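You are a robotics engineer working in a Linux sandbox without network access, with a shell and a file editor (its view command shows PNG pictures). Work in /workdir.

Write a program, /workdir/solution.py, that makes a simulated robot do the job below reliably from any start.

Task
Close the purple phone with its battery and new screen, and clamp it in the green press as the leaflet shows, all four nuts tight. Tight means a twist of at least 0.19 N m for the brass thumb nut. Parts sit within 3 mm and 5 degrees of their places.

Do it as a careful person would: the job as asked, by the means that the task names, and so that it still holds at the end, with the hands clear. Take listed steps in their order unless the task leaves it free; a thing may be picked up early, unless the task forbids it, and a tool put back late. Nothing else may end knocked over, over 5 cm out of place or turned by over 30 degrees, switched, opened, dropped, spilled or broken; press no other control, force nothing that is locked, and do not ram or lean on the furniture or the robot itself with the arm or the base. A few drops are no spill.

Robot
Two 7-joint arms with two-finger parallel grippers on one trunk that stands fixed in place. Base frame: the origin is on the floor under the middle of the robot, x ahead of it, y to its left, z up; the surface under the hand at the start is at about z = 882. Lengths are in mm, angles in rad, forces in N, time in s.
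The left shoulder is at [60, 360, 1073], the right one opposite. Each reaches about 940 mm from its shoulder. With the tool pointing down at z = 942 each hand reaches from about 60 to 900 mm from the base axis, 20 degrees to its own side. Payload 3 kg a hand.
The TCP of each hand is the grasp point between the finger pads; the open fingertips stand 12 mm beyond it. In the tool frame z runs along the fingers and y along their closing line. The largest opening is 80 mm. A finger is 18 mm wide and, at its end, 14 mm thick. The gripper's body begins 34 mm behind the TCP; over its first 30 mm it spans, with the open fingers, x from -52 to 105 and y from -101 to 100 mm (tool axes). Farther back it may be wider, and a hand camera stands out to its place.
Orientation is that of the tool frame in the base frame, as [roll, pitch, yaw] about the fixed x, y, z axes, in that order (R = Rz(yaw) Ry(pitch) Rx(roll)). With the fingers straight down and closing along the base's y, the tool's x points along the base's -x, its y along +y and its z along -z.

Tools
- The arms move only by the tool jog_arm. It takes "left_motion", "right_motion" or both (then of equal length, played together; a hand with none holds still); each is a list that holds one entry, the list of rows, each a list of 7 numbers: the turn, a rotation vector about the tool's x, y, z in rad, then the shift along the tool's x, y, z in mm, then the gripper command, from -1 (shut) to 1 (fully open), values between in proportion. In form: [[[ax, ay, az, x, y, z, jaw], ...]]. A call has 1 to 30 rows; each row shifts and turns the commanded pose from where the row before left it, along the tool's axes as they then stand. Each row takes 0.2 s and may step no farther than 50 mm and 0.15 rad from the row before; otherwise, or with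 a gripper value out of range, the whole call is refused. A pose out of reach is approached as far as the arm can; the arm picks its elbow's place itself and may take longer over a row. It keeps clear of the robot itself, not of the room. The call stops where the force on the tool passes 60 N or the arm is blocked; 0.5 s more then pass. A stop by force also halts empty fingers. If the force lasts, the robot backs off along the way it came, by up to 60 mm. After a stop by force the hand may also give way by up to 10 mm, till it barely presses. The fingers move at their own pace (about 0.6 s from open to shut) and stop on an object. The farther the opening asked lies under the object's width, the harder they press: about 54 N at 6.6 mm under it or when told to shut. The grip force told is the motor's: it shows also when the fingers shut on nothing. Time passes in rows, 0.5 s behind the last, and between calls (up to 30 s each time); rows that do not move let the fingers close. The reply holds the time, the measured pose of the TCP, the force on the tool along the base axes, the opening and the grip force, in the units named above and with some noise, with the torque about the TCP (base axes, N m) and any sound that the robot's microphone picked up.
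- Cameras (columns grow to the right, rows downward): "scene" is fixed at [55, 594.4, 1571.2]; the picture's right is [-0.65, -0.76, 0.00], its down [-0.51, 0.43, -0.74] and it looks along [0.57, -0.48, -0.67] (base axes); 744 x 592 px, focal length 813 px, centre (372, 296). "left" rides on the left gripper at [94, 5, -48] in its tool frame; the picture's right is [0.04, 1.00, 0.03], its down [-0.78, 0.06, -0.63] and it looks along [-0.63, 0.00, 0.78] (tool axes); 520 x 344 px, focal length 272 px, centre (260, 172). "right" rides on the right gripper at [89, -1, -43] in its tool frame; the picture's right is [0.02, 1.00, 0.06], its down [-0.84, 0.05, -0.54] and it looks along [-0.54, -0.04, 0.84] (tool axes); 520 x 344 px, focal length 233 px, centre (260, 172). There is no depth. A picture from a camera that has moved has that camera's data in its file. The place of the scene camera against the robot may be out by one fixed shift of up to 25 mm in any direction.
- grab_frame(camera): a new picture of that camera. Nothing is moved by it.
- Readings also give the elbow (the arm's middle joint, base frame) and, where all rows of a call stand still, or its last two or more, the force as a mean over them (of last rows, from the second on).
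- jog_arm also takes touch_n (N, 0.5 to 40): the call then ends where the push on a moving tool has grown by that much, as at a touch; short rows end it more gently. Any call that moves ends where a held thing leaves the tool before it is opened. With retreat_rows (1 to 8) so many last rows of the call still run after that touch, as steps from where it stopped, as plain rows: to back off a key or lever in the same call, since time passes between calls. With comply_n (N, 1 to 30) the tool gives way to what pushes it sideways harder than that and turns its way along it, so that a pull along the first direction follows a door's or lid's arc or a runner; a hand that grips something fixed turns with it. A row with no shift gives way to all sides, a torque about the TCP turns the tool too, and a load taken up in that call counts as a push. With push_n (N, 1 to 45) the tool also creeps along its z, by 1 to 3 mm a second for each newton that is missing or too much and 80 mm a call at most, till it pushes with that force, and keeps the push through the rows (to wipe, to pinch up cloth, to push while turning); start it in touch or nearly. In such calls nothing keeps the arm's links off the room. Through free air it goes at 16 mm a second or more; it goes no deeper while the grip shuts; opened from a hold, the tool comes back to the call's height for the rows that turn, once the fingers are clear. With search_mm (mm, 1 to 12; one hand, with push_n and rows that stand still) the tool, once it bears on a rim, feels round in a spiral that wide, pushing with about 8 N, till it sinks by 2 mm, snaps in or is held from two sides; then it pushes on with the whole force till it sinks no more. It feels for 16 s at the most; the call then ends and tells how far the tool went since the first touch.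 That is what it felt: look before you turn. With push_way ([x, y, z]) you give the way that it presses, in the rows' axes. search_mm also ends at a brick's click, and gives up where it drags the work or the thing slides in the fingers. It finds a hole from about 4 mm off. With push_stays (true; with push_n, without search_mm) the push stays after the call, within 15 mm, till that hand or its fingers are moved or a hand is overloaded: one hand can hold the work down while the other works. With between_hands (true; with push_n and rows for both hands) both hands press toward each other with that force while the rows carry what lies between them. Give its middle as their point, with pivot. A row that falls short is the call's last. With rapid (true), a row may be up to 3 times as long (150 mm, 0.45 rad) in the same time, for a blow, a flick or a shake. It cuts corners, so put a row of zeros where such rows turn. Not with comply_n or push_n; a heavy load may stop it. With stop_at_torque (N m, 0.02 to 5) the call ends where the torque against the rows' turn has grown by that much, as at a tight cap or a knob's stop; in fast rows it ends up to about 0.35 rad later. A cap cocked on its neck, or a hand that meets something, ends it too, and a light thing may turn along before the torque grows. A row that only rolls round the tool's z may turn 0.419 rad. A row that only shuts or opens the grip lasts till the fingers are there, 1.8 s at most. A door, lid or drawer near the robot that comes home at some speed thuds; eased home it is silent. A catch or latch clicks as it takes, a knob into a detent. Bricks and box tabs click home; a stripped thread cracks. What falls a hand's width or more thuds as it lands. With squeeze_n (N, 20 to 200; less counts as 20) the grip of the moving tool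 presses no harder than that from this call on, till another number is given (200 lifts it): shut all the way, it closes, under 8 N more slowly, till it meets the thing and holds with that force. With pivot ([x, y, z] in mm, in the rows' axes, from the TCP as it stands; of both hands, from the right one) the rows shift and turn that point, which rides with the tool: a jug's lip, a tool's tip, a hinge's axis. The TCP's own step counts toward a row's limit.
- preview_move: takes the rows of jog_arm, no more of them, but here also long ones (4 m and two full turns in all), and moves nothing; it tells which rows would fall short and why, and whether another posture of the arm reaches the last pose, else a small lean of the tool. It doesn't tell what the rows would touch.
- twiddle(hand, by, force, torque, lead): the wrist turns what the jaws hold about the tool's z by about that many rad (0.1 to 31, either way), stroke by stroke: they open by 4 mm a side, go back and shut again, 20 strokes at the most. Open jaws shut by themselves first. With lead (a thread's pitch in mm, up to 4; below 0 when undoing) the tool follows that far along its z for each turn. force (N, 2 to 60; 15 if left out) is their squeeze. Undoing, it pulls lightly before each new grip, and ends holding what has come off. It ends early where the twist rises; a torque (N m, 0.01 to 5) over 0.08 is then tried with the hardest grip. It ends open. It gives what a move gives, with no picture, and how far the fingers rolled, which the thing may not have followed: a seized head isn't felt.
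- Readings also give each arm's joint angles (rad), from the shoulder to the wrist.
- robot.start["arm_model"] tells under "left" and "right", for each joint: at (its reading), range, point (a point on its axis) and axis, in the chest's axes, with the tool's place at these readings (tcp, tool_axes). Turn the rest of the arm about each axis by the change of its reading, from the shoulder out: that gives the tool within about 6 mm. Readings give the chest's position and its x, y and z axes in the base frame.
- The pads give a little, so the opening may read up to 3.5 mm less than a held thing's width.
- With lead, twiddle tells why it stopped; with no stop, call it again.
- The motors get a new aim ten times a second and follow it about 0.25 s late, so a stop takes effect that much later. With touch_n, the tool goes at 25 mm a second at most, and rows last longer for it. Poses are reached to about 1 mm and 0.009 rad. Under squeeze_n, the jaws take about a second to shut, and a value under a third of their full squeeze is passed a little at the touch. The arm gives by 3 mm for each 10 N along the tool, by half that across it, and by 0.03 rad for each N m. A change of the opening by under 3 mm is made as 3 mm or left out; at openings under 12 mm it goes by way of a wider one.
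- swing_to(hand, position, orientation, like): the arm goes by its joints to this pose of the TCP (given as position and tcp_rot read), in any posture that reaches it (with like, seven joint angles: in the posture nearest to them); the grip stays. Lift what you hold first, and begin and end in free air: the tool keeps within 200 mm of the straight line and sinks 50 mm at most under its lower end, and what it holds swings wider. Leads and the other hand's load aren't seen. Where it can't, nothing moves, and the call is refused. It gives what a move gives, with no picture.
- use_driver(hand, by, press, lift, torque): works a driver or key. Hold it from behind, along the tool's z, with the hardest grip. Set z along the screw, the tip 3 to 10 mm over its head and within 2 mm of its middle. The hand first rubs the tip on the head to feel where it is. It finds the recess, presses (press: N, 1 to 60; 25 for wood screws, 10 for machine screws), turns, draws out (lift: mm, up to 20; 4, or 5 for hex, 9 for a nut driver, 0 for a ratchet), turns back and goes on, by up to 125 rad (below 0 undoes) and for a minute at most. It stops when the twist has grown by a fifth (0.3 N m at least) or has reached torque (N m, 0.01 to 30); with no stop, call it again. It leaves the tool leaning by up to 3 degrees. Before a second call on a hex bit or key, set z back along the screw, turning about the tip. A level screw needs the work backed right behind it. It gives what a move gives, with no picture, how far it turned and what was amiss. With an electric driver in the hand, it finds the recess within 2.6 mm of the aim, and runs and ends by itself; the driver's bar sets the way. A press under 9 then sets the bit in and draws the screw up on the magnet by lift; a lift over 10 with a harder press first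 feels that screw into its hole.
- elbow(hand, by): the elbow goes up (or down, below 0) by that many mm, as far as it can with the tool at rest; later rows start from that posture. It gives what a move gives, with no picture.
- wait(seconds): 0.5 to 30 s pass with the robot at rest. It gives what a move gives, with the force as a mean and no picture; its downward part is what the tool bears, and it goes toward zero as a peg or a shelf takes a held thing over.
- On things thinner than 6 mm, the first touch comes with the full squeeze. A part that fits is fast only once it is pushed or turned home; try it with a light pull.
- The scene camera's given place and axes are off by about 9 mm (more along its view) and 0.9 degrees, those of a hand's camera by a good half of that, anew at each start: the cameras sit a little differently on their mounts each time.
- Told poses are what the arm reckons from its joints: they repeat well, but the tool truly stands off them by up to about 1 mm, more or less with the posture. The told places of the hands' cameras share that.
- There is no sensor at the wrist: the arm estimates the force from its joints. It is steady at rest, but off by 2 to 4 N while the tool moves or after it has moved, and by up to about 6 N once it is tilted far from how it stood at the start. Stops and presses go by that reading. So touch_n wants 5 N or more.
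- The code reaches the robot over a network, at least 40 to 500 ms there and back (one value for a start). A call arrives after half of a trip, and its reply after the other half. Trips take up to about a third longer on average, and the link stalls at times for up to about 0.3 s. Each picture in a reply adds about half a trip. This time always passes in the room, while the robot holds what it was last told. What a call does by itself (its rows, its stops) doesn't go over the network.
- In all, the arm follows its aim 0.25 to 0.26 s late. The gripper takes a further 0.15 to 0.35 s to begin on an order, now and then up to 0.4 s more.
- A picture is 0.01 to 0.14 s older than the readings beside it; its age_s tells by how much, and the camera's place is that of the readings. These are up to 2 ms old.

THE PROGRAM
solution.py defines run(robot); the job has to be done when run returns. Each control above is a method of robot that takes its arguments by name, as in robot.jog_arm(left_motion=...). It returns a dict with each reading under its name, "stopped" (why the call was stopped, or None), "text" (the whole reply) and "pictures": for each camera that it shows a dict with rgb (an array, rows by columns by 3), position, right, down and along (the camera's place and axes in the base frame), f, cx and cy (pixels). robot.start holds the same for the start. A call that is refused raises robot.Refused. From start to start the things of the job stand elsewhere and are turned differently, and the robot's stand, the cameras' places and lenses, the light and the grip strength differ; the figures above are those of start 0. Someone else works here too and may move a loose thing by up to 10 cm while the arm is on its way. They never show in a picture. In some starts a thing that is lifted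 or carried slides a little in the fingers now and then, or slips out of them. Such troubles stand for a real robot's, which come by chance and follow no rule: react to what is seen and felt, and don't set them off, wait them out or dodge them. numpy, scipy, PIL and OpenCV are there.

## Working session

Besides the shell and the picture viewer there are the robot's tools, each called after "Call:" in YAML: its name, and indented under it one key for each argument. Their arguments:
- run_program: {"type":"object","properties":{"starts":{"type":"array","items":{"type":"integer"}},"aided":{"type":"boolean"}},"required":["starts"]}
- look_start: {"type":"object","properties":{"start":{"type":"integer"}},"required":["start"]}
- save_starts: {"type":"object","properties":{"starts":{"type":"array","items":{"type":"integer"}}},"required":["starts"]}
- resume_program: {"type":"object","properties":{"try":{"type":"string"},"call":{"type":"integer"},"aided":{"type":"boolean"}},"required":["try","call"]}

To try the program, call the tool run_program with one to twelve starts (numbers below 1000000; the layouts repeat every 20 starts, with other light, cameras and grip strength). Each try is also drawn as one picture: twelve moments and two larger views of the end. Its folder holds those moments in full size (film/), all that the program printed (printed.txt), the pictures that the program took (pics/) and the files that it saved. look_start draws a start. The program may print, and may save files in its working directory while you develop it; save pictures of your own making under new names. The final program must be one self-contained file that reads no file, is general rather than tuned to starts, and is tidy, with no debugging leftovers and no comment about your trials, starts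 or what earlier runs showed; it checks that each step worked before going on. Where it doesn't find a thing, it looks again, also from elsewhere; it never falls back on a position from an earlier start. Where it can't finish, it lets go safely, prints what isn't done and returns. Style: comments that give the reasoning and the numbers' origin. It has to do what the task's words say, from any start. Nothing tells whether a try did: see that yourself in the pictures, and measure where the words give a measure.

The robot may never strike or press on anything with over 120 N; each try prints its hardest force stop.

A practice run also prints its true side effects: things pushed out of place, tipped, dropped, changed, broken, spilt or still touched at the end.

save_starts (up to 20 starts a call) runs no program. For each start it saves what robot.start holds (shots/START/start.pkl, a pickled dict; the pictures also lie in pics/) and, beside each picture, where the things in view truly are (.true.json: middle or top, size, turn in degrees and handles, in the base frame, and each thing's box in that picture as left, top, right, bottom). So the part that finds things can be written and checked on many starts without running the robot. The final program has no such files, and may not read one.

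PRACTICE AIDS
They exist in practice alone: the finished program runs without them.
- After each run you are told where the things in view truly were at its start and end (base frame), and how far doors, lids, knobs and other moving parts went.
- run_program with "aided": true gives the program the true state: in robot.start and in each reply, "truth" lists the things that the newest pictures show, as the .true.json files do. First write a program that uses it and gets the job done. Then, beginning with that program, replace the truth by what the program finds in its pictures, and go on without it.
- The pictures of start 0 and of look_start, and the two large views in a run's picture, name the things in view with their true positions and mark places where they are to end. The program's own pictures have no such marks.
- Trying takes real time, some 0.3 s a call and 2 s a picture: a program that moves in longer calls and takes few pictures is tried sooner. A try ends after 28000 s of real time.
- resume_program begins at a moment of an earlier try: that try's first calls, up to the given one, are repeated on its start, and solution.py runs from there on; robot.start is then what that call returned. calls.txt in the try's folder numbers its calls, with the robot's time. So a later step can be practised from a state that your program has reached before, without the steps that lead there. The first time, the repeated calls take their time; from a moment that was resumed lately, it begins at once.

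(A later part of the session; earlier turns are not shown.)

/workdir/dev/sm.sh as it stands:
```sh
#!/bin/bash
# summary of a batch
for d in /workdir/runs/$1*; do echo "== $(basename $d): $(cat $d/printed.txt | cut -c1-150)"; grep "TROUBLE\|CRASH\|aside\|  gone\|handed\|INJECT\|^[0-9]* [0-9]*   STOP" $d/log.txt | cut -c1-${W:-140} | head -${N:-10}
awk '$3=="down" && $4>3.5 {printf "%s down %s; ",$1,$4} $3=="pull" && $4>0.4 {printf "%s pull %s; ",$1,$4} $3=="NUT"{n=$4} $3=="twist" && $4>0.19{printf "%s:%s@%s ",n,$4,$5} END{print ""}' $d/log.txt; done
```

```bash
cd /workdir && cat src/50_job.py
```

```text
# ----------------------------------------------------------------- the job

class Grip:
    """How a part is held."""

    def __init__(self, spans, tips, spare, squeeze, play=0.0):
        self.spans = spans  # between the fingers: across the part and, if that fits the hand, along it
        self.tips = tips  # the fingertips' height over its underside
        self.spare = spare  # how much higher they may stay and still hold it
        self.squeeze = squeeze
        self.play = play  # how far from its middle the fingers may take it


GENTLE, FULL = 20, 200  # the least and the greatest squeeze that can be asked for
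GRIPS = {
    PAD: Grip([59], 0.8, 2.5, GENTLE, play=20),
    PHONE: Grip([59], 1.2, 3.0, 25, play=20),
    BATTERY: Grip([50, 62], 1.0, 1.8, GENTLE, play=16),
    SCREEN: Grip([58.4], -0.7, 2.0, GENTLE, play=20),  # so thin that the tips reach past it, beside its pedestal
    PLATE: Grip([HANDLE_WIDTH], 11, 8.0, FULL),
    SPACER: Grip([20], 1.2, 3.0, 40),  # these two firmly, or a touch on the stud cocks them between the pads
    NUT: Grip([27.6], 4.0, 5.5, FULL),
}
GAP = 8.0  # the open jaws leave half of this on each side of a part
CARRY = 92.0  # over the bench; the studs end at 60 mm and a nut on them at 73
LEAD = 1.25 / (2 * np.pi)  # an M8 thread, per radian
FREE_TURN = 4.6 * 2 * np.pi  # a nut meets its spacer 6 to 7 mm down the stud, after five turns or more
FLAT = np.pi / 2  # a nut offers the jaws the same faces again after a quarter turn
TIGHT = 0.38  # N m: twice the 0.19 asked for, as a twist is read only to about 0.1
BEAR_DOWN = 7.0  # the arm's give at 23 N; by its weight alone the press may slide round from 0.3 N m on
AMPLE = 0.48  # a nut this tight is left alone: another try would only push the press round


class Place:
    """Where a part belongs: on or in which thing, at which offset, and how deep under the mouth of its guides."""

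    def __init__(self, host, offset, depth):
        self.host, self.offset, self.depth = host, offset, depth

    @property
    def pose(self):
        return self.host.pose @ shift(*self.offset)


def hand_points(opening):
    """Points on the underside of the hand, in the tool frame."""
    points = []
    for middle, half, _ in hand_solids(opening):
        ticks = [np.linspace(-size, size, int(size / 4) + 3) for size in half[:2]] + [[half[2]]]
        points.append(middle + np.stack(np.meshgrid(*ticks), -1).reshape(-1, 3))
    return np.vstack(points)


class Job:
    def __init__(self, robot):
        self.left, self.right = self.arms = Arm(robot, "left"), Arm(robot, "right")
        self.scene, self.press = None, None
        self.landmark = None  # what shows where the press stands: itself, or the pressure plate once that hides it
        self.arm = None  # the one that is over the work; the other is parked
        self.balked = []  # tool poses at which a grasp has failed

    # ---- getting about

    def travel(self, arm, target, height=CARRY + FINGERTIP):
        """Goes to the target by way of a height that clears everything on the bench."""
        waypoints = [shift(z=self.scene.bench + height - pose[2, 3]) @ pose for pose in (arm.aim, target)
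                     if pose[2, 3] < self.scene.bench + height - 3]
        arm.go(*waypoints, target, stride=ROW_SHIFT / (2.5 if arm.load else 1))  # what slips out is not flung

    def other(self, arm):
        return self.right if arm is self.left else self.left

    def berth(self, arm):
        return shift(380, arm.way * max(arm.way * self.press.pose[1, 3] + 350, 380), self.scene.bench + 320) @ DOWN

    def park(self, arm):
        self.travel(arm, self.berth(arm))
        with contextlib.suppress(Trouble):  # the elbow wanders over many moves, until it is in the other hand's way
            arm.swing(arm.pose)

    def engage(self, arm):
        if self.arm is not arm:
            self.park(self.other(arm))
            self.arm = arm

    def engage_for(self, pose):
        """Takes the arm that reaches the pose best, but does not change arms without need."""
        self.engage(max(self.arms, key=lambda arm: (arm.ease(pose), arm is self.arm)))

    def view(self, arm, point, distance, angle, lean=0.0):
        """Takes a picture of the point, from this distance and with the hand at this heading."""
        hand = turn(z=angle) @ turn(y=lean) @ DOWN
        # The camera sits at about (90, 0, -45) in the tool frame. Between 0 and 50 degrees
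        # from the fingers' line it sees the bench, beyond that the fingers.
        sighted = np.array([90, 0, -45]) + distance * np.array([-np.sin(0.5), 0, np.cos(0.5)])
        arm.opening = 80.0
        self.travel(arm, arm.within_reach(shift(*point) @ hand @ shift(*-sighted)))
        return arm.look()

    # ---- finding the work

    def survey(self):
        """Looks over the bench in front of the robot, finds the press and calibrates both cameras on it."""
        scene = self.scene = Scene()
        self.arm, shots = None, []
        for arm in self.arms:
            arm.eye = Eye()
        for lean, x in ((0.25, 470), (0.15, 620), (0.45, 330)):
            for arm, y in ((self.right, -170), (self.left, 230)):
                shots.append(self.view(arm, [x, y, scene.bench], 410, 0, lean))
                scene.find(PRESS, shots[-1])
            if scene.things and len(shots) > 2:
                break
        else:
            raise Trouble("the press is not to be seen")
        self.press = self.landmark = scene.things[0]
        self.press.loose = False
        for arm in self.arms:
            self.engage(arm)
            self.calibrate(arm)
        scene.find_back(self.press, shots)
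        for shot in shots:
            scene.refresh(shot)
        note("survey missing", {model.name: scene.missing(model) for model in KIT if scene.missing(model)})

    def calibrate(self, arm):
        """Finds where the camera truly sits on the hand: only then does the press stand still in all views."""
        scene, press, known = self.scene, self.press, self.press.pose
        inner = np.sign(arm.twist_range.mean())  # the way in which the wrist has room
        doubt = LYING * ([1, 1, 2, 1, 1, 1] if arm is self.arms[0] else [0.1, 0.1, 0.1, 1, 1, 0.05])
        shots = []
        for aside, distance, angle, lean in ((0, 260, 0, 0.4), (0, 200, 1.7, 0), (0, 200, 0.85, 0.3),
                                             (55, 200, 0, 0), (-55, 200, 0, 0), (0, 165, 0, 0)):
            shots.append(self.view(arm, outward(press.pose, [-10, aside, BASE_TOP]), distance,
                                   heading(press.pose) + inner * angle, lean))
            lined_up = [shot for shot in shots if scene.line_up(press, shot)]
            if lined_up:
                scene.fit(press, lined_up, doubt, NARROW, calibrate=True)
            note("  cal", min(scene.edge_share(press, [shot]) for shot in shots), len(lined_up), step_between(np.eye(4), arm.eye.error) * [1, 1, 1, 1e3, 1e3, 1e3], scene.scale * 100, press.pose, level=len(shots) < 6)
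        if min(scene.edge_share(press, [shot]) for shot in shots) < 0.45:
            raise Trouble(f"the {arm.side} camera could not be calibrated")
        if arm is self.arms[0]:
            scene.bench, scene.scale_doubt = press.pose[2, 3], 1e-6
        elif level_distance(known, press.pose) > 5:
            raise Trouble("the press has been moved")
        else:  # each arm's told poses are off in their own way
            arm.bias = known @ np.linalg.inv(press.pose)
            note("  bias", step_between(known, press.pose) * [1, 1, 1, 1e3, 1e3, 1e3])
            arm.aim, press.pose = arm.bias @ arm.aim, known

    def search(self, model):
        """Looks over the bench, piece by piece, until all parts of this kind are accounted for."""
        scene, shots = self.scene, []
        spots = [self.press.pose @ shift(x, y) for x in (0, 170) for y in (130, -60, -270)]
        for spot in sorted(spots, key=lambda spot: level_distance(spot, self.arm.aim)):
            self.engage_for(spot)
            shots.append(self.view(self.arm, spot[:3, 3], 270, heading(self.press.pose), 0.1))
            scene.refresh(shots[-1])
            if not scene.missing(model):
                return
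        scene.find_fallen(model, shots)
        if not scene.loose(model):
            raise Trouble(f"no {model.name} is to be seen")

    def follow_press(self, shot):
        """Measures the press anew, as it stands loose."""
        scene, press, before = self.scene, self.press, self.press.pose
        scene.fit(press, [shot], STANDING, NARROW[1:])
        note("  press", scene.edge_share(press, [shot]), step_between(before, press.pose) * [1, 1, 1, 1e3, 1e3, 1e3], press.pose, truth=press)
        lost = scene.belies(press, shot, 100, 0.25)
        change, press.pose = press.pose @ np.linalg.inv(before), before
        if lost:
            raise Trouble("the press is not where it was")
        scene.move_press(change)

    def look_at_press(self, angle=0.0):
        """Takes a picture of the whole press, in which it can be followed also if it has been pushed far."""
        shot = self.view(self.arm, outward(self.press.pose, [-10, 0, BASE_TOP]), 190, heading(self.press.pose) + angle)
        if self.scene.edge_share(self.press, [shot]) < 0.6:
            self.scene.catch_up(self.landmark, shot)
        return shot

    # ---- taking a part

    def choose(self, things, goal):
        """Takes the arm and returns the thing that suit each other and the goal best."""
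        def merit(pair):
            arm, thing = pair
            fetch, bring = arm.ease(thing.pose), arm.ease(goal)
            return 10 * min(fetch, 0) + min(fetch, bring), arm is self.arm, -level_distance(thing.pose, goal)

        arm, thing = max(((arm, thing) for arm in self.arms for thing in things), key=merit)
        self.engage(arm)
        return thing

    def grasps(self, thing):
        """The ways to take the thing: the tool's pose in its frame, and the span between the fingers."""
        model, grip, scale = thing.model, GRIPS[thing.model], self.scene.scale
        tips = grip.tips * scale
        if model.symmetry:
            ways = [(turn(z=quarter * np.pi / 2 + half) @ shift(x, 0, tips), span)
                    for quarter, span in enumerate(grip.spans) for half in (0, np.pi)
                    for x in {0, grip.play, -grip.play}]
        elif tilt(thing.pose) < TIPPED:
            foot = shift(z=model.height * scale) @ DOWN if thing.pose[2, 2] < 0 else shift()
            ways = [(foot @ turn(z=spin) @ shift(z=max(tips, 10 * abs(lean))) @ turn(y=lean), grip.spans[0])
                    for spin in np.arange(36) * np.pi / 18 for lean in (0, -0.35, 0.35)]  # to lean away from the press
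        else:  # from straight above, by the ends of its level diameter
            level = np.linalg.inv(thing.pose) @ shift(*self.scene.middle(thing) - 4 * UP)
            facing = np.arctan2(thing.pose[1, 2], thing.pose[0, 2])
            halves = (np.pi,) if tilt(thing.pose) > 1 else (np.pi, 0)  # it is righted best if it faces the camera
            ways = [(level @ turn(z=facing + half), grip.spans[0]) for half in halves]
        return [(way @ shift(z=FINGERTIP) @ DOWN, span * scale) for way, span in ways]

    def plan_grasp(self, thing, goal, shot):
        """Settles on the grasp that keeps best clear of the neighbours, the mat's edge and the leaflet."""
        scene, arm = self.scene, self.arm
        others = [other for other in scene.things + scene.pedestals if other is not thing]

        def merit(way):
            grasp, span = way
            tool = thing.pose @ grasp
            points = outward(tool, hand_points(span + GAP))
            in_mat = (points[:, 2] < scene.bench + MAT - 1) * sample(shot.colour("blue"), shot.pixels(points)[None])
            wrist = min(arm.wrist_room(tool), arm.wrist_room(self.turned(thing.model, goal, grasp) @ grasp))
            failures = sum(level_distance(tool, pose) < 10 and abs(wrap(heading(tool) - heading(pose), np.pi)) < 0.5
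                           for pose in self.balked)
            clearance = scene.clearance(points, others)
            # All in mm of clearance, of which 1 is little and 5 are plenty. A straight wrist and a square hold
            # settle the ties; a leaning hold is the last resort, as the thing must be set down again from it.
            return (min(4 * (clearance - 1), clearance, 5) + 0.25 * min(scene.room(points), 20)
                    - min(0.4 * in_mat.sum(), 6) - 6 * failures + 30 * min(wrist - 0.3, 0)
                    - abs(wrap(heading(tool) - heading(self.press.pose))) - 0.1 * np.hypot(*grasp[:2, 3])
                    - 22 * tilt(grasp))

        thing.grasp, thing.span = max(self.grasps(thing), key=merit)
        note("  grasp", thing.pose @ thing.grasp, "clear", scene.clearance(outward(thing.pose @ thing.grasp, hand_points(thing.span + GAP)), others), "room", scene.room(outward(thing.pose @ thing.grasp, hand_points(thing.span + GAP))), "merit", merit((thing.grasp, thing.span)))

    def turned(self, model, goal, grasp):
        """Of the goal's equivalent turns, the one that suits the wrist."""
        if model is NUT:  # wound back, so that the first stroke is a long one
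            return goal @ turn(z=self.arm.twist_range[1] - 0.4 + self.arm.bearing(goal) - heading(goal @ grasp))
        if not model.symmetry:
            return goal @ turn(z=-heading(grasp))
        return min((goal @ turn(z=angle) for angle in np.arange(0, 6, model.symmetry)),
                   key=lambda pose: abs(wrap(heading(pose @ grasp) - heading(goal))))

    def give_up_on(self, thing, shot):
        """Someone has moved the thing. It is forgotten, and the same shot may show where it is now."""
        self.scene.things.remove(thing)
        self.scene.refresh(shot)
        raise Trouble(f"the {thing.model.name} is not where it was")

    def approach(self, thing, goal):
        """Measures the thing and its neighbours from afar, and the thing again with the hand just over it."""
        scene, arm = self.scene, self.arm
        far = self.view(arm, thing.pose[:3, 3], 200, heading(self.press.pose))
        shots = [far]
        if tilt(thing.pose) > 0.03 or not scene.confirm(thing, shots) or scene.edge_share(thing, shots) < 0.8:
            shots.append(self.view(arm, thing.pose[:3, 3] + [0, 70 * arm.way, 0], 200, heading(self.press.pose)))
            if not scene.confirm(thing, shots):
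                self.give_up_on(thing, far)
        for other in scene.things:
            if other.loose and tilt(other.pose) < 0.03 and 0 < level_distance(other.pose, thing.pose) < 110:
                scene.confirm(other, [far], NARROW)
        scene.refresh(far)
        for _ in range(3):  # the near view may show that it is tipped, which calls for another grasp
            planned = thing.pose
            self.plan_grasp(thing, goal, far)
            arm.opening = thing.span + GAP
            self.travel(arm, thing.pose @ thing.grasp @ shift(z=-38))
< truncated lines 272-362 >
...nd falls flat from there
            spot = shift(*spot[:3, 3]) @ turn(z=heading(self.press.pose))
            lean = np.clip(np.arctan2(thing.grasp[2, 0], -thing.grasp[2, 2]), -0.3, 0.65)
            middle = UP * thing.model.height / 2
            tool = spot @ shift(*middle) @ turn(y=lean) @ DOWN @ shift(*-inward(thing.grasp, middle))
        self.travel(arm, shift(z=20) @ tool, CARRY + FINGERTIP + GRIPS[thing.model].tips)
        short = arm.feel(shift(z=-PEDESTAL) @ tool, force=7, stride=2)
        note("  aside", tool, short - PEDESTAL, truth=thing)
        thing.pose, thing.loose = shift(z=min(short - PEDESTAL, 0)) @ spot, True

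    def clear_hand(self):
        """Leaves the hand empty and high, whatever state a broken-off step has left it in."""
        if self.arm.load and self.holds() and self.arm.load.grasp[2, 2] > np.cos(0.1):
            self.turn_over()
        if self.arm.load and self.holds():
            self.set_aside()
        elif self.arm.load:
            self.scene.things.remove(self.arm.load)
        self.let_go()

    # ---- putting it in

    def measure_held(self, thing, host):
        """Measures how the thing sits in the fingers now and, in the same picture, what it is to go into."""
        self.check_hold()
        scene, shot = self.scene, self.arm.look()
        thing.pose = before = shot.tool @ np.linalg.inv(thing.grasp)
        if thing.model.symmetry:
            share = scene.fit(thing, [shot], HELD, WIDE[2:])
            share = scene.refit(thing, [shot], share, [before], SLID, FAR + WIDE)
        else:  # often only its near rim shows, which cannot tell forward from down; it is down that things slide
            share = scene.fit(thing, [shot], HELD_ROUND, WIDE[2:])
        note("  held", share, step_between(before, thing.pose) * [1, 1, 1, 1e3, 1e3, 1e3], self.arm.width, self.arm.reading("finger_force"), truth=thing)
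        thing.grasp = np.linalg.inv(thing.pose) @ shot.tool
        self.follow_press(shot)
        if host is not self.press:  # the phone has half a millimetre of play between the guides
            scene.fit(host, [shot], STANDING, NARROW[1:])
            note("  host", scene.edge_share(host, [shot]), step_between(self.press.pose, host.pose) * [1, 1, 1, 1e3, 1e3, 1e3], truth=host)

    def insert(self, thing, place):
        """Carries the thing over its place, lines it up there and lowers it until it touches."""
        arm, model = self.arm, thing.model
        if not model.symmetry:  # a round part's frame is turned to the hand's
            thing.grasp = turn(z=-heading(thing.grasp)) @ thing.grasp
        spin = np.linalg.inv(place.pose) @ self.turned(model, place.pose, thing.grasp)

        def tool(height, offset=(0, 0)):
            return place.pose @ spin @ shift(*offset, height) @ thing.grasp

        self.travel(arm, tool(self.scene.bench + CARRY - place.pose[2, 3]), CARRY + thing.grasp[2, 3])
        self.measure_held(thing, place.host)
        # The jaws centre it sideways, so a miss is most likely a lengthwise one.
        for offset in ((0, 0), (0, 0), (1.3, 0), (-1.3, 0), (0, 1.3), (0, -1.3)):
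            arm.go(tool(place.depth + 5), stride=20)
            self.measure_held(thing, place.host)
            note("  off", offset, step_between(tool(place.depth + 5), arm.pose) * [1, 1, 1, 1e3, 1e3, 1e3])
            # The fingers come to rest on the phone's rim before the battery is down.
            end = place.depth + FINGERTIP - thing.grasp[2, 3] if model is BATTERY else 0
            short = arm.feel(tool(place.depth + 3, offset), tool(end - 2, offset), force=10, stride=2) - 2
            note("  down", short, step_between(tool(end), arm.pose) * [1, 1, 1, 1e3, 1e3, 1e3], arm.reading("ft_force"), arm.width)
            # From half way down its guides it slides the rest by itself.
            if short < max(3.5, place.depth / 2) and (model is not NUT or self.start_thread(thing)):
                thing.pose = place.pose @ spin
                return
            self.check_hold()
            arm.go(shift(z=tool(place.depth + 5)[2, 3] - arm.aim[2, 3]) @ arm.aim, stride=10)
        raise Trouble(f"the {model.name} does not go in")

    def sits(self, thing, shot):
        """Whether the shot shows the thing at its pose, within the task's 3 mm and 5 degrees."""
        flat = thing.model is not SPACER
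        seen = Thing(thing.model if flat else SPACER_ON_PLATE, thing.pose)
        share = self.scene.fit(seen, [shot], np.repeat([3, 0.02 if flat else 1e-6], 3))
        note("  inspect", share, self.scene.colour_match(seen, shot), step_between(thing.pose, seen.pose) * [1, 1, 1, 1e3, 1e3, 1e3], truth=seen)
        if np.any(np.abs(step_between(thing.pose, seen.pose)) > [3, 3, 5, 0.12, 0.12, 0.087]):
            return False  # one picture tells height and tilt less well
        if flat:
            return share > 0.55 and self.scene.colour_match(seen, shot)[0] > 0.4
        return share > 0.68  # a bare stud, its hole and the plate's corner pass for up to 0.6 of a spacer's edges

    def take_stock(self, thing, place):
        """Looks at the press after a try. Tells whether the thing is in its place, be it put or fallen there."""
        scene, shot = self.scene, self.look_at_press()
        self.follow_press(shot)
        if thing.loose or thing.model is NUT:  # a nut is left on its stud only if it held when pulled
            return thing in scene.things and not thing.loose
        if thing in scene.things:
            scene.things.remove(thing)
        thing.pose = place.pose
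        if self.sits(thing, shot) or any(self.sits(thing, self.look_at_press(angle)) for angle in (-0.6, 0.6)):
            scene.things.append(thing)
        return thing in scene.things

    def add(self, model, place):
        """Brings one part of this kind to its place in the press."""
        scene, thing, trouble = self.scene, None, "it does not sit right"
        for _ in range(8):
            try:
                self.clear_hand()
                if thing and self.take_stock(thing, place):
                    return thing
                note("ADD", model.name)
                if scene.missing(model):
                    self.search(model)
                goal, loose = place.pose, scene.loose(model)
                thing = self.choose([thing] if thing in loose else loose, goal)
                self.approach(thing, goal)
                self.pick(thing)
                # If it is held askew, or the place is the other arm's, the next try begins by setting it aside.
                if thing.grasp[2, 2] < -np.cos(0.1) and self.arm.ease(goal) >= 0:
                    self.insert(thing, place)
                    self.release()
            except Trouble as latest:
                note("TROUBLE", latest)
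                trouble = latest
        raise Trouble(f"a {model.name} could not be put in: {trouble}")

    # ---- the nuts

    def stroke(self, nut, angle, stride=ROW_ROLL, bear_down=False, **options):
        """Turns the gripped nut by the angle, or as far as the wrist can. Tells why the robot stopped early."""
        arm = self.arm
        before, end = arm.twist(arm.pose), arm.twist_range[0]
        angle = min(angle, before - end - 0.3, 1.1 * (arm.wrist - end - 0.25))  # other joints do a tenth of a roll
        start = shift(*(arm.pose - arm.aim)[:2, 3]) @ arm.aim  # the stud has drawn the hand toward its axis
        if bear_down:
            start[2, 3] = arm.pose[2, 3] - BEAR_DOWN
        stopped = arm.roll(start, angle, angle * LEAD * self.scene.scale, stride, **options)
        nut.turned += before - arm.twist(arm.pose)
        note("  stroke", angle, nut.turned / 2 / np.pi, bool(stopped), arm.pose, arm.reading("ft_force"), arm.wrist, arm.width, truth=nut, level=1)
        return stopped

    def start_thread(self, nut):
        """Gives a nut that bears on its stud a first turn, and tries with a light pull whether it has taken."""
        arm = self.arm
        self.check_hold()
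        nut.turned = 0.0
        self.stroke(nut, 2 * np.pi, 0.3)
        seat = shift(z=arm.pose[2, 3] - arm.aim[2, 3]) @ arm.aim
        arm.play([shift(z=2.5) @ seat] * 2)  # the arm gives by this much at 8 N
        rise = arm.pose[2, 3] - seat[2, 3]
        note("  pull", rise, arm.reading("ft_force"))
        arm.play([seat])
        self.check_hold()
        return rise < 0.4

    def nut_pose(self, nut):
        """Where the turns so far have brought the nut from its pose on top of the stud."""
        return nut.pose @ shift(z=-nut.turned * LEAD * self.scene.scale) @ turn(z=-nut.turned)

    def nut_hold(self, nut):
        """The tool's pose on the nut's flats, with the wrist wound back."""
        arm, hold = self.arm, self.nut_pose(nut) @ shift(z=GRIPS[NUT].tips + FINGERTIP) @ DOWN
        return hold @ turn(z=FLAT * np.ceil((arm.twist(hold) - arm.twist_range[1] + 0.3) / FLAT))

    def reach_nut(self, nut):
        """Puts the open fingers round a nut on its stud. Turning the others may have shifted the press."""
        self.engage_for(nut.pose)
        self.look_at_press()
        scene, arm = self.scene, self.arm
        arm.opening = nut.span + GAP
        self.travel(arm, shift(z=35) @ self.nut_hold(nut))
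        shot, seen = arm.look(), Thing(NUT, self.nut_pose(nut))
        scene.things.remove(nut)
        share = scene.fit(seen, [shot], PUSHED)
        scene.things.append(nut)
        note("  nut", share, seen.pose[:3, 3] - self.nut_pose(nut)[:3, 3], seen.pose, truth=seen)
        if share < 0.3:  # chance alone gives up to 0.2
            raise Trouble("a nut is not to be seen on its stud")
        scene.move_press(seen.pose @ np.linalg.inv(self.nut_pose(nut)))
        if arm.feel(shift(z=20) @ self.nut_hold(nut), self.nut_hold(nut), force=10) > 4:
            raise Trouble("the fingers do not get round a nut")

    def grip_nut(self, nut, squeeze):
        self.arm.set_jaws(0.0, squeeze_n=squeeze)
        self.arm.load = nut
        self.check_hold()

    def run_down(self, nut):
        """Spins the nut down, stroke by stroke, until it is just short of its spacer or runs stiffly."""
        arm = self.arm
        for _ in range(9):
            self.grip_nut(nut, GENTLE)
            stopped = self.stroke(nut, FREE_TURN - nut.turned, stop_at_torque=0.45)
            self.check_hold()
            self.scene.move_press(shift(*0.7 * (arm.pose - nut.pose)[:2, 3]))  # the feel is truer than the picture
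            self.release()
            if stopped or nut.turned > FREE_TURN - 0.5:
                return
            hold = self.nut_hold(nut)
            back = arm.twist(hold) - arm.twist(arm.aim)
            if arm.roll(hold @ turn(z=back), -back, stop_at_torque=0.6):
                raise Trouble("the open fingers catch on a nut")
            arm.correct_aim(0.5)

    def tighten(self, nut):
        """Turns the nut on by half a turn at most. Reads the twist that it takes."""
        arm = self.arm
        for _ in range(3):
            idle = arm.torque
            self.grip_nut(nut, FULL)
            # Slowly, as the arm stops late. And only as far as one call goes, since each counts
            # the torque's growth anew, on top of what the grip itself has put on.
            growth, height = min(max(0.36 + idle - arm.torque, 0.15), 0.4), arm.pose[2, 3]
            stopped = self.stroke(nut, 1.15, 0.04, bear_down=True, stop_at_torque=growth)
            if stopped:  # the stop has eased the arm; load it again to read the twist at rest
                self.stroke(nut, 0.08, 0.03, bear_down=True)
            self.check_hold()
            held = arm.torque
            self.release()
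            # The reading's error goes with the way that the wrist last turned, so its zero is taken after a like turn.
            arm.roll(shift(z=height - arm.aim[2, 3]) @ arm.aim, 0.02)
            nut.twist = held - arm.torque if stopped else 0.0
            note("  twist", nut.twist, nut.turned / 2 / np.pi, truth=nut, level=nut.twist < 0.19)
            if nut.twist > TIGHT:
                return
            arm.roll(arm.aim, -0.02)

    def clamp(self, nuts):
        """Takes the nuts crosswise, round after round, so that the plate goes down evenly, until all stay tight."""
        pending, high, failures = list(nuts), list(nuts), 0
        for _ in range(60):
            nut = pending.pop(0)
            note("NUT", nuts.index(nut))
            before, nut.twist = nut.turned, 0.0
            try:
                self.let_go()
                self.reach_nut(nut)
                if nut in high:
                    self.run_down(nut)
                    high.remove(nut)
                else:
                    self.tighten(nut)
            except Trouble as trouble:
                note("TROUBLE", trouble)
                self.release()
                failures += 1
                if failures > 5:
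                    raise Trouble(f"the nuts could not be tightened: {trouble}") from trouble
            if nut.turned - before > 0.6:  # the plate may have gone down, which eases the other nuts
                pending += [other for other in nuts if other not in pending + [nut] and other.twist < AMPLE]
            if nut.twist < TIGHT:
                pending.append(nut)
            if not pending:
                return
        raise Trouble(f"{len(pending)} of the nuts do not get tight")

    # ---- the whole

    def work(self):
        """The leaflet's steps. Each part's height is the sum of those under it."""
        def place(host, x, y, height, mouth):
            return Place(host, np.array([x, y, height]) * self.scene.scale, (mouth - height) * self.scene.scale)

        try:
            self.survey()
        except Trouble:
            self.withdraw()
            self.survey()
        press = self.press
        self.add(PAD, place(press, 0, 0, BASE_TOP, GUIDE_TOP))
        phone = self.add(PHONE, place(press, 0, 0, 20.0, GUIDE_TOP))
        self.add(BATTERY, place(phone, BAY_MIDDLE, 0, BAY_FLOOR, PHONE.height))
        self.add(SCREEN, place(press, 0, 0, 27.6, GUIDE_TOP))
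        self.add(PAD, place(press, 0, 0, 30.4, GUIDE_TOP))
        self.landmark = self.add(PLATE, place(press, 0, 0, 36.2, STUD_TOP))
        for x, y in STUDS:
            self.add(SPACER, place(press, x, y, 44.2, STUD_TOP))
        self.clamp([self.add(NUT, place(press, x, y, STUD_TOP - 0.5, STUD_TOP)) for x, y in STUDS])

    def withdraw(self):
        """Puts down what is still held and takes the hand away from the work."""
        if self.arm:
            self.clear_hand()
            self.park(self.arm)


def run(robot):
    job = Job(robot)
    try:
        job.work()
        print("The phone is closed and clamped, all four nuts are tight.")
    except Trouble as trouble:
        print(f"Not done, the phone is not clamped: {trouble}.")
    try:
        job.withdraw()
    except Trouble as trouble:
        print(f"The hand could not be taken clear: {trouble}.")
```

Call:
run_program:
  starts: [156,135,150,152]
  aided: true

```text
start 156: the program ran to its end; ended at 1041 s after 556 calls; force stops 0; side effects: none; picture: runs/026_start156/film.png
truly, at the start (base frame, mm): green screen press middle [340.0, 151.0, 914.0], turned 14.0 degrees; red press pad middle [404.0, -81.0, 900.0], turned 15.0 degrees; open purple phone middle [332.0, 269.0, 900.0], turned 8.0 degrees; pouch battery middle [588.0, -44.0, 898.0], turned 14.0 degrees; replacement screen middle [381.0, 6.0, 898.0], turned 15.0 degrees; red press pad middle [608.0, -125.0, 899.0], turned 14.0 degrees; pressure plate middle [554.0, 88.0, 913.0], turned -76.0 degrees; nylon spacer middle [540.0, 308.0, 893.0], turned 51.0 degrees; nylon spacer middle [563.0, 274.0, 893.0], turned 16.0 degrees; nylon spacer middle [466.0, 212.0, 893.0], turned 23.0 degrees; nylon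 spacer middle [475.0, 311.0, 893.0], turned -83.0 degrees; brass thumb nut middle [512.0, 254.0, 896.0], turned 104.0 degrees; brass thumb nut middle [524.0, 206.0, 896.0], turned 104.0 degrees; brass thumb nut middle [555.0, 237.0, 896.0], turned -156.0 degrees; brass thumb nut middle [456.0, 257.0, 896.0], turned 168.0 degrees; phone mat middle [332.0, 269.0, 890.0], turned -82.0 degrees
truly, at the end (base frame, mm): green screen press middle [343.0, 153.0, 914.0], turned 6.0 degrees; red press pad middle [343.0, 153.0, 901.0], turned 6.0 degrees; pressure plate middle [342.0, 153.0, 937.0], turned -174.0 degrees; nylon spacer middle [409.0, 203.0, 932.0], turned 48.0 degrees; nylon spacer middle [276.0, 102.0, 932.0], turned -8.0 degrees; nylon spacer middle [266.0, 187.0, 932.0], turned 164.0 degrees; nylon spacer middle [418.0, 118.0, 932.0], turned -86.0 degrees; brass thumb nut middle [276.0, 103.0, 943.0], turned 80.0 degrees; brass thumb nut middle [419.0, 119.0, 943.0], turned -63.0 degrees; brass thumb nut middle [409.0, 204.0, 943.0], turned 110.0 degrees; brass thumb nut middle [267.0, 188.0, 943.0], turned 15.0 degrees; bath lid middle [619.0, -367.0, 999.0], turned to -0.0 degrees (shut 0.0, open 105.0); bath run key middle [541.0, -451.0, 936.0], slid to -0.0 (shut 0.0, open 2.0); corroded circuit board middle [389.0, -303.0, 885.0], turned 160.0 degrees; ultrasonic cleaning bath middle [594.0, -374.0, 939.0], turned -76.0 degrees; corroded circuit board middle [401.0, -193.0, 885.0], turned 167.0 degrees
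truly, parts that move: bath lid turns from 0 (shut) to 105 (open) degrees: -0 at the start, -0 to -0 on the way, -0 at the end; bath run key slides from 0 (shut) to 2 (open) mm: -0 at the start, -0 to -0 on the way, -0 at the end
The phone is closed and clamped, all four nuts are tight.

start 135: the program ran to its end; ended at 1155 s after 587 calls; force stops 0; side effects: none; picture: runs/026_start135/film.png
truly, at the start (base frame, mm): green screen press middle [430.0, -12.0, 901.0], turned -19.0 degrees; red press pad middle [374.0, -211.0, 888.0], turned -2.0 degrees; open purple phone middle [470.0, 119.0, 889.0], turned -2.0 degrees; pouch battery middle [559.0, -273.0, 887.0], turned -11.0 degrees; replacement screen middle [377.0, -123.0, 886.0], turned -2.0 degrees; red press pad middle [544.0, -354.0, 888.0], turned -11.0 degrees; pressure plate middle [585.0, -140.0, 901.0], turned -101.0 degrees; nylon spacer middle [656.0, 72.0, 882.0], turned 165.0 degrees; nylon spacer middle [676.0, 10.0, 882.0], turned -130.0 degrees; nylon spacer middle [549.0, 11.0, 882.0], turned -105.0 degrees; nylon spacer middle [579.0, -31.0, 882.0], turned 172.0 degrees; brass thumb nut middle [617.0, 28.0, 885.0], turned 79.0 degrees; brass thumb nut middle [621.0, -14.0, 885.0], turned -108.0 degrees; brass thumb nut middle [585.0, 92.0, 885.0], turned 54.0 degrees; brass thumb nut middle [566.0, 37.0, 885.0], turned -38.0 degrees; phone mat middle [470.0, 119.0, 879.0], turned -92.0 degrees
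truly, at the end (base frame, mm): green screen press middle [431.0, -7.0, 901.0], turned -26.0 degrees; red press pad middle [431.0, -7.0, 889.0], turned -26.0 degrees; open purple phone middle [431.0, -7.0, 896.0], turned -26.0 degrees; replacement screen middle [430.0, -7.0, 900.0], turned -26.0 degrees; pressure plate middle [431.0, -7.0, 923.0], turned 154.0 degrees; nylon spacer middle [353.0, -13.0, 918.0], turned 152.0 degrees; nylon spacer middle [508.0, 0.0, 918.0], turned -135.0 degrees; nylon spacer middle [388.0, 58.0, 918.0], turned -2.0 degrees; nylon spacer middle [472.0, -72.0, 918.0], turned -61.0 degrees; brass thumb nut middle [508.0, 0.0, 928.0], turned -70.0 degrees; brass thumb nut middle [473.0, -72.0, 928.0], turned 116.0 degrees; brass thumb nut middle [353.0, -13.0, 928.0], turned 110.0 degrees; brass thumb nut middle [388.0, 58.0, 928.0], turned 164.0 degrees; bath lid middle [450.0, -579.0, 988.0], turned to -0.0 degrees (shut 0.0, open 105.0); corroded circuit board middle [306.0, -374.0, 875.0], turned 124.0 degrees; corroded circuit board middle [285.0, -307.0, 875.0], turned 109.0 degrees
truly, parts that move: bath lid turns from 0 (shut) to 105 (open) degrees: -0 at the start, -0 to -0 on the way, -0 at the end
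The phone is closed and clamped, all four nuts are tight.

start 150: the program ran to its end; ended at 1284 s after 667 calls; force stops 0; side effects: none; picture: runs/026_start150/film.png
truly, at the start (base frame, mm): green screen press middle [371.0, 126.0, 905.0], turned 1.0 degrees; red press pad middle [402.0, -100.0, 891.0], turned 3.0 degrees; open purple phone middle [408.0, 250.0, 893.0], turned 6.0 degrees; pouch battery middle [585.0, -117.0, 891.0], turned -3.0 degrees; replacement screen middle [397.0, -8.0, 889.0], turned 3.0 degrees; red press pad middle [592.0, -202.0, 891.0], turned 3.0 degrees; pressure plate middle [554.0, -9.0, 905.0], turned 6.0 degrees; nylon spacer middle [623.0, 270.0, 885.0], turned 131.0 degrees; nylon spacer middle [518.0, 147.0, 885.0], turned -130.0 degrees; nylon spacer middle [612.0, 172.0, 885.0], turned -9.0 degrees; nylon spacer middle [515.0, 213.0, 885.0], turned 11.0 degrees; brass thumb nut middle [559.0, 203.0, 888.0], turned 59.0 degrees; brass thumb nut middle [567.0, 257.0, 888.0], turned 45.0 degrees; brass thumb nut middle [528.0, 78.0, 888.0], turned -61.0 degrees; brass thumb nut middle [619.0, 115.0, 888.0], turned -8.0 degrees; bath lid middle [553.0, -434.0, 991.0], turned to -0.0 degrees (shut 0.0, open 105.0)
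truly, at the end (base frame, mm): green screen press middle [372.0, 127.0, 905.0], turned 3.0 degrees; pressure plate middle [372.0, 128.0, 928.0], turned 3.0 degrees; nylon spacer middle [439.0, 173.0, 923.0], turned 137.0 degrees; nylon spacer middle [300.0, 165.0, 923.0], turned 13.0 degrees; nylon spacer middle [304.0, 82.0, 923.0], turned -7.0 degrees; nylon spacer middle [444.0, 89.0, 923.0], turned 12.0 degrees; brass thumb nut middle [443.0, 89.0, 934.0], turned -170.0 degrees; brass thumb nut middle [304.0, 82.0, 933.0], turned 99.0 degrees; brass thumb nut middle [300.0, 165.0, 933.0], turned -19.0 degrees; brass thumb nut middle [439.0, 173.0, 934.0], turned 127.0 degrees; bath lid middle [553.0, -434.0, 991.0], turned to -0.0 degrees (shut 0.0, open 105.0); bath run key middle [461.0, -500.0, 928.0], slid to -0.0 (shut 0.0, open 2.0); ultrasonic cleaning bath middle [528.0, -435.0, 931.0], turned -87.0 degrees; corroded circuit board middle [368.0, -284.0, 878.0], turned 100.0 degrees; corroded circuit board middle [363.0, -191.0, 878.0], turned 90.0 degrees; phone mat middle [408.0, 250.0, 883.0], turned -84.0 degrees
truly, parts that move: bath lid turns from 0 (shut) to 105 (open) degrees: -0 at the start, -0 to -0 on the way, -0 at the end; bath run key slides from 0 (shut) to 2 (open) mm: -0 at the start, -0 to -0 on the way, -0 at the end
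The phone is closed and clamped, all four nuts are tight.

start 152: the program ran to its end; ended at 1244 s after 674 calls; force stops 0; side effects: none; picture: runs/026_start152/film.png
truly, at the start (base frame, mm): green screen press middle [421.0, 155.0, 899.0], turned -10.0 degrees; red press pad middle [407.0, -63.0, 885.0], turned -5.0 degrees; open purple phone middle [442.0, 298.0, 887.0], turned 1.0 degrees; pouch battery middle [587.0, -91.0, 885.0], turned -178.0 degrees; replacement screen middle [414.0, 25.0, 884.0], turned -5.0 degrees; red press pad middle [572.0, -181.0, 886.0], turned -6.0 degrees; pressure plate middle [602.0, 70.0, 899.0], turned -43.0 degrees; nylon spacer middle [662.0, 283.0, 880.0], turned 87.0 degrees; nylon spacer middle [666.0, 246.0, 880.0], turned 96.0 degrees; nylon spacer middle [591.0, 195.0, 880.0], turned -55.0 degrees; nylon spacer middle [606.0, 280.0, 880.0], turned 109.0 degrees; brass thumb nut middle [559.0, 251.0, 883.0], turned -82.0 degrees; brass thumb nut middle [556.0, 182.0, 883.0], turned -165.0 degrees; brass thumb nut middle [561.0, 310.0, 883.0], turned 133.0 degrees; brass thumb nut middle [647.0, 161.0, 883.0], turned -76.0 degrees; phone mat middle [442.0, 298.0, 877.0], turned -89.0 degrees
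truly, at the end (base frame, mm): green screen press middle [423.0, 156.0, 899.0], turned -12.0 degrees; pressure plate middle [422.0, 156.0, 921.0], turned -12.0 degrees; nylon spacer middle [498.0, 182.0, 917.0], turned 86.0 degrees; nylon spacer middle [348.0, 129.0, 917.0], turned 114.0 degrees; nylon spacer middle [363.0, 209.0, 917.0], turned -47.0 degrees; nylon spacer middle [481.0, 101.0, 917.0], turned 101.0 degrees; brass thumb nut middle [482.0, 102.0, 927.0], turned 139.0 degrees; brass thumb nut middle [364.0, 209.0, 927.0], turned 21.0 degrees; brass thumb nut middle [348.0, 129.0, 927.0], turned -38.0 degrees; brass thumb nut middle [498.0, 182.0, 927.0], turned 97.0 degrees; bath lid middle [524.0, -407.0, 985.0], turned to -0.0 degrees (shut 0.0, open 105.0); bath run key middle [423.0, -461.0, 923.0], slid to -0.0 (shut 0.0, open 2.0); ultrasonic cleaning bath middle [498.0, -405.0, 926.0], turned -95.0 degrees; corroded circuit board middle [335.0, -236.0, 872.0], turned 108.0 degrees; phone mat middle [442.0, 298.0, 877.0], turned -89.0 degrees; corroded circuit board middle [356.0, -161.0, 872.0], turned 60.0 degrees
truly, parts that move: bath lid turns from 0 (shut) to 105 (open) degrees: -0 at the start, -0 to -0 on the way, -0 at the end; bath run key slides from 0 (shut) to 2 (open) mm: -0 at the start, -0 to -0 on the way, -0 at the end
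The phone is closed and clamped, all four nuts are tight.
```

```bash
cd /workdir && python dev/t30.py 026_start156 026_start135 026_start150 026_start152; bash dev/sm.sh 026
```

```text
026_start156
482 0.55 T 1 2 -12 41 -11 -14 hand 1.3 3.5 -0.2 2.4 nut 4 pl 3 Fz 14 dz -0.6
493 0.55 T -1 -11 -23 50 -6 -5 hand 13.3 3.5 -0.1 2.3 nut 2 pl 1 Fz 15 dz -1.7
504 0.35 T -11 -7 -15 32 -2 -3 hand 9.6 3.8 -0.1 1.7 nut 11 pl 0 Fz 16 dz -0.8
510 0.35 T -5 8 -9 23 -8 -12 hand 0.1 3.6 -0.1 1.9 nut 4 pl 1 Fz 15 dz -0.2
516 0.31 T -16 2 -29 23 -16 -8 hand 0.1 3.8 -0.1 1.9 nut 5 pl 0 Fz 14 dz -0.2
533 0.25 T -15 -14 -15 20 1 -5 hand 36.5 3.9 -0.0 1.6 nut 41 pl 1 Fz 13 dz -0.6
539 0.40 T -11 -12 -16 19 -19 -21 hand 5.1 3.7 0.1 1.9 nut 9 pl 0 Fz 12 dz 0.0
550 0.46 T -9 20 13 39 2 -7 hand -0.3 3.8 0.1 1.9 nut 1 pl 1 Fz 12 dz -0.6
free [0.01, 0.05, 0.11, 0.05, 0.27, 0.07, -0.01, -0.07, 0.38, 0.01, -0.07, -0.02, 0.05]
026_start135
425 0.08 T -4 -6 13 11 6 3 hand 63.0 3.9 0.1 1.4 nut 67 pl 0 Fz 15 dz -0.3
431 0.37 T 3 -3 -17 37 0 0 hand 39.6 3.7 -0.0 1.9 nut 43 pl 0 Fz 16 dz -0.6
488 0.32 T 4 8 -26 34 -1 2 hand 1.2 3.6 -0.0 1.9 nut 5 pl 2 Fz 15 dz -0.4
494 0.42 T -2 3 -20 42 -2 0 hand 1.0 3.3 -0.0 1.9 nut 5 pl 1 Fz 15 dz -0.2
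506 0.45 T 1 18 -22 53 3 8 hand 0.3 3.4 -0.0 1.9 nut 2 pl 0 Fz 16 dz -0.3
528 0.36 T -2 -3 -7 28 -1 -8 hand 10.0 3.6 0.1 1.9 nut 14 pl 1 Fz 16 dz -0.1
540 0.41 T 10 3 -18 45 8 4 hand 2.6 3.2 0.1 2.1 nut 4 pl 0 Fz 14 dz -0.3
551 0.47 T 18 30 14 54 10 7 hand 0.4 3.8 -0.1 1.9 nut 5 pl 2 Fz 15 dz 0.0
563 0.45 T 4 -10 8 53 -1 8 hand 12.1 3.2 -0.0 2.2 nut 14 pl 0 Fz 16 dz -0.4
575 0.32 T 5 20 -11 42 9 10 hand 0.4 3.6 -0.0 1.5 nut 5 pl 0 Fz 14 dz 0.0
581 0.40 T 7 17 0 48 12 8 hand 0.4 3.6 -0.0 1.9 nut 4 pl 1 Fz 16 dz -0.2
free [0.05, 0.01, 0.08, 0.1, 0.04, -0.01, 0.05, 0.1, 0.01, 0.12, 0.04, 0.13]
026_start150
565 0.12 T -9 1 -34 8 -11 -4 hand 0.7 3.5 0.1 1.6 nut 4 pl 0 Fz 19 dz -0.1
577 0.42 T 9 8 -22 32 -3 -10 hand 47.4 3.4 0.1 1.8 nut 49 pl 0 Fz 16 dz -0.9
593 0.32 T -3 0 -1 29 -4 -3 hand 63.2 3.6 0.1 1.9 nut 64 pl 0 Fz 19 dz -0.9
599 0.43 T -9 -4 -40 29 -17 -14 hand 0.9 3.5 0.2 1.7 nut 4 pl 0 Fz 22 dz -0.1
610 0.28 T -7 -5 4 28 0 0 hand 16.8 4.4 0.1 1.3 nut 22 pl 0 Fz 19 dz -0.3
616 0.15 T 0 17 -14 11 -11 -4 hand 21.8 3.5 -0.1 2.4 nut 26 pl 0 Fz 19 dz -0.5
622 0.46 T -4 35 -14 42 -3 -4 hand 0.9 3.1 -0.1 2.2 nut 5 pl 0 Fz 18 dz -0.3
633 0.58 T 2 -7 -27 54 -6 -4 hand 0.9 2.7 0.2 2.3 nut 3 pl 0 Fz 22 dz -0.2
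644 0.33 T -8 -14 -39 31 -6 -2 hand 10.3 3.1 0.1 1.9 nut 14 pl 0 Fz 20 dz -0.2
650 0.43 T -8 19 -45 43 1 0 hand 0.4 3.4 0.2 1.8 nut 4 pl 0 Fz 19 dz -0.1
661 0.46 T -10 -23 -50 29 -10 -17 hand 1.3 3.2 0.3 1.4 nut -1 pl -1 Fz 21 dz -0.6
free [0.0, -0.03, 0.07, 0.05, -0.02, 0.02, -0.04, -0.02, -0.06, 0.01, 0.02, 0.06, 0.09, 0.02, -0.02, 0.03, 0.1, 0.02, 0.09, 0.01, 0.1, 0.12, 0.03, 0.09, 0.08, 0.39, -0.08]
026_start152
505 0.07 T -34 -39 -8 -22 -25 -29 hand 35.9 4.4 -0.0 1.4 nut 40 pl 0 Fz 20 dz -0.9
564 0.16 T -28 -29 -11 0 -13 -16 hand 36.3 4.4 0.1 1.2 nut 41 pl 0 Fz 18 dz -0.7
570 0.41 T -14 -15 -16 39 7 -2 hand 47.2 3.7 -0.1 2.1 nut 50 pl 0 Fz 17 dz -1.0
623 0.49 T -12 -14 1 32 -7 -17 hand 2.9 4.1 -0.1 1.9 nut 1 pl 0 Fz 16 dz -2.1
634 0.37 T -12 -6 -21 32 -3 -5 hand 0.5 3.6 -0.0 1.9 nut 3 pl 0 Fz 17 dz -0.5
640 0.56 T 1 13 -13 32 -7 -24 hand 0.5 3.4 -0.2 2.0 nut 4 pl 0 Fz 17 dz -0.2
651 0.49 T -4 -7 -11 34 -2 -15 hand 23.9 3.5 -0.1 1.9 nut 26 pl 0 Fz 20 dz -1.5
662 0.29 T -11 -5 -9 29 8 0 hand 6.0 3.6 -0.0 2.0 nut 9 pl 0 Fz 18 dz -0.5
668 0.50 T -13 -3 12 48 14 -2 hand 8.0 3.6 -0.1 1.9 nut 11 pl 0 Fz 17 dz -1.0
free [0.13, -0.11, -0.11, 0.02, -0.03, 0.04, 0.04, -0.05, -0.06, 0.07, 0.28, 0.07, 0.16, 0.24, 0.1, 0.14, 0.04, -0.03, 0.09, -0.08, 0.0]
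== 026_start135: The phone is closed and clamped, all four nuts are tight.
164 down 13.91; 200 down 13.40; 1:0.37@5.04 0:0.32@5.11 0:0.42@5.12 1:0.45@5.05 2:0.36@5.50 3:0.41@5.12 0:0.47@5.13 1:0.45@5.09 2:0.32@5.51 2:0.40@5.52 
== 026_start150: The phone is closed and clamped, all four nuts are tight.
1:0.42@5.78 2:0.32@6.00 2:0.43@6.01 3:0.28@5.70 3:0.46@5.79 0:0.58@6.03 1:0.33@5.82 1:0.43@5.83 2:0.46@6.02 
== 026_start152: The phone is closed and clamped, all four nuts are tight.
78 118   STOP stopped in row 4 (left hand): the held thing left the tool; the commanded pose is now the measured one
78 118 TROUBLE the left arm did not get where it was sent (stopped in row 4 (left hand): the held thing left the tool; the commanded pose is
127 193   STOP stopped in row 5 (left hand): the held thing left the tool; the commanded pose is now the measured one
127 193 TROUBLE the left arm did not get where it was sent (stopped in row 5 (left hand): the held thing left the tool; the commanded pose i
267 407   STOP stopped in row 5 (left hand): the held thing left the tool; the commanded pose is now the measured one
267 407 TROUBLE the left arm did not get where it was sent (stopped in row 5 (left hand): the held thing left the tool; the commanded pose i
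1:0.41@5.58 0:0.49@5.71 1:0.37@5.59 1:0.56@5.61 2:0.49@5.70 3:0.29@5.72 3:0.50@5.75 
== 026_start156: The phone is closed and clamped, all four nuts are tight.
0:0.55@5.10 1:0.55@5.14 2:0.35@5.18 2:0.35@5.19 2:0.31@5.20 3:0.25@5.41 3:0.40@5.44 2:0.46@5.21 
```

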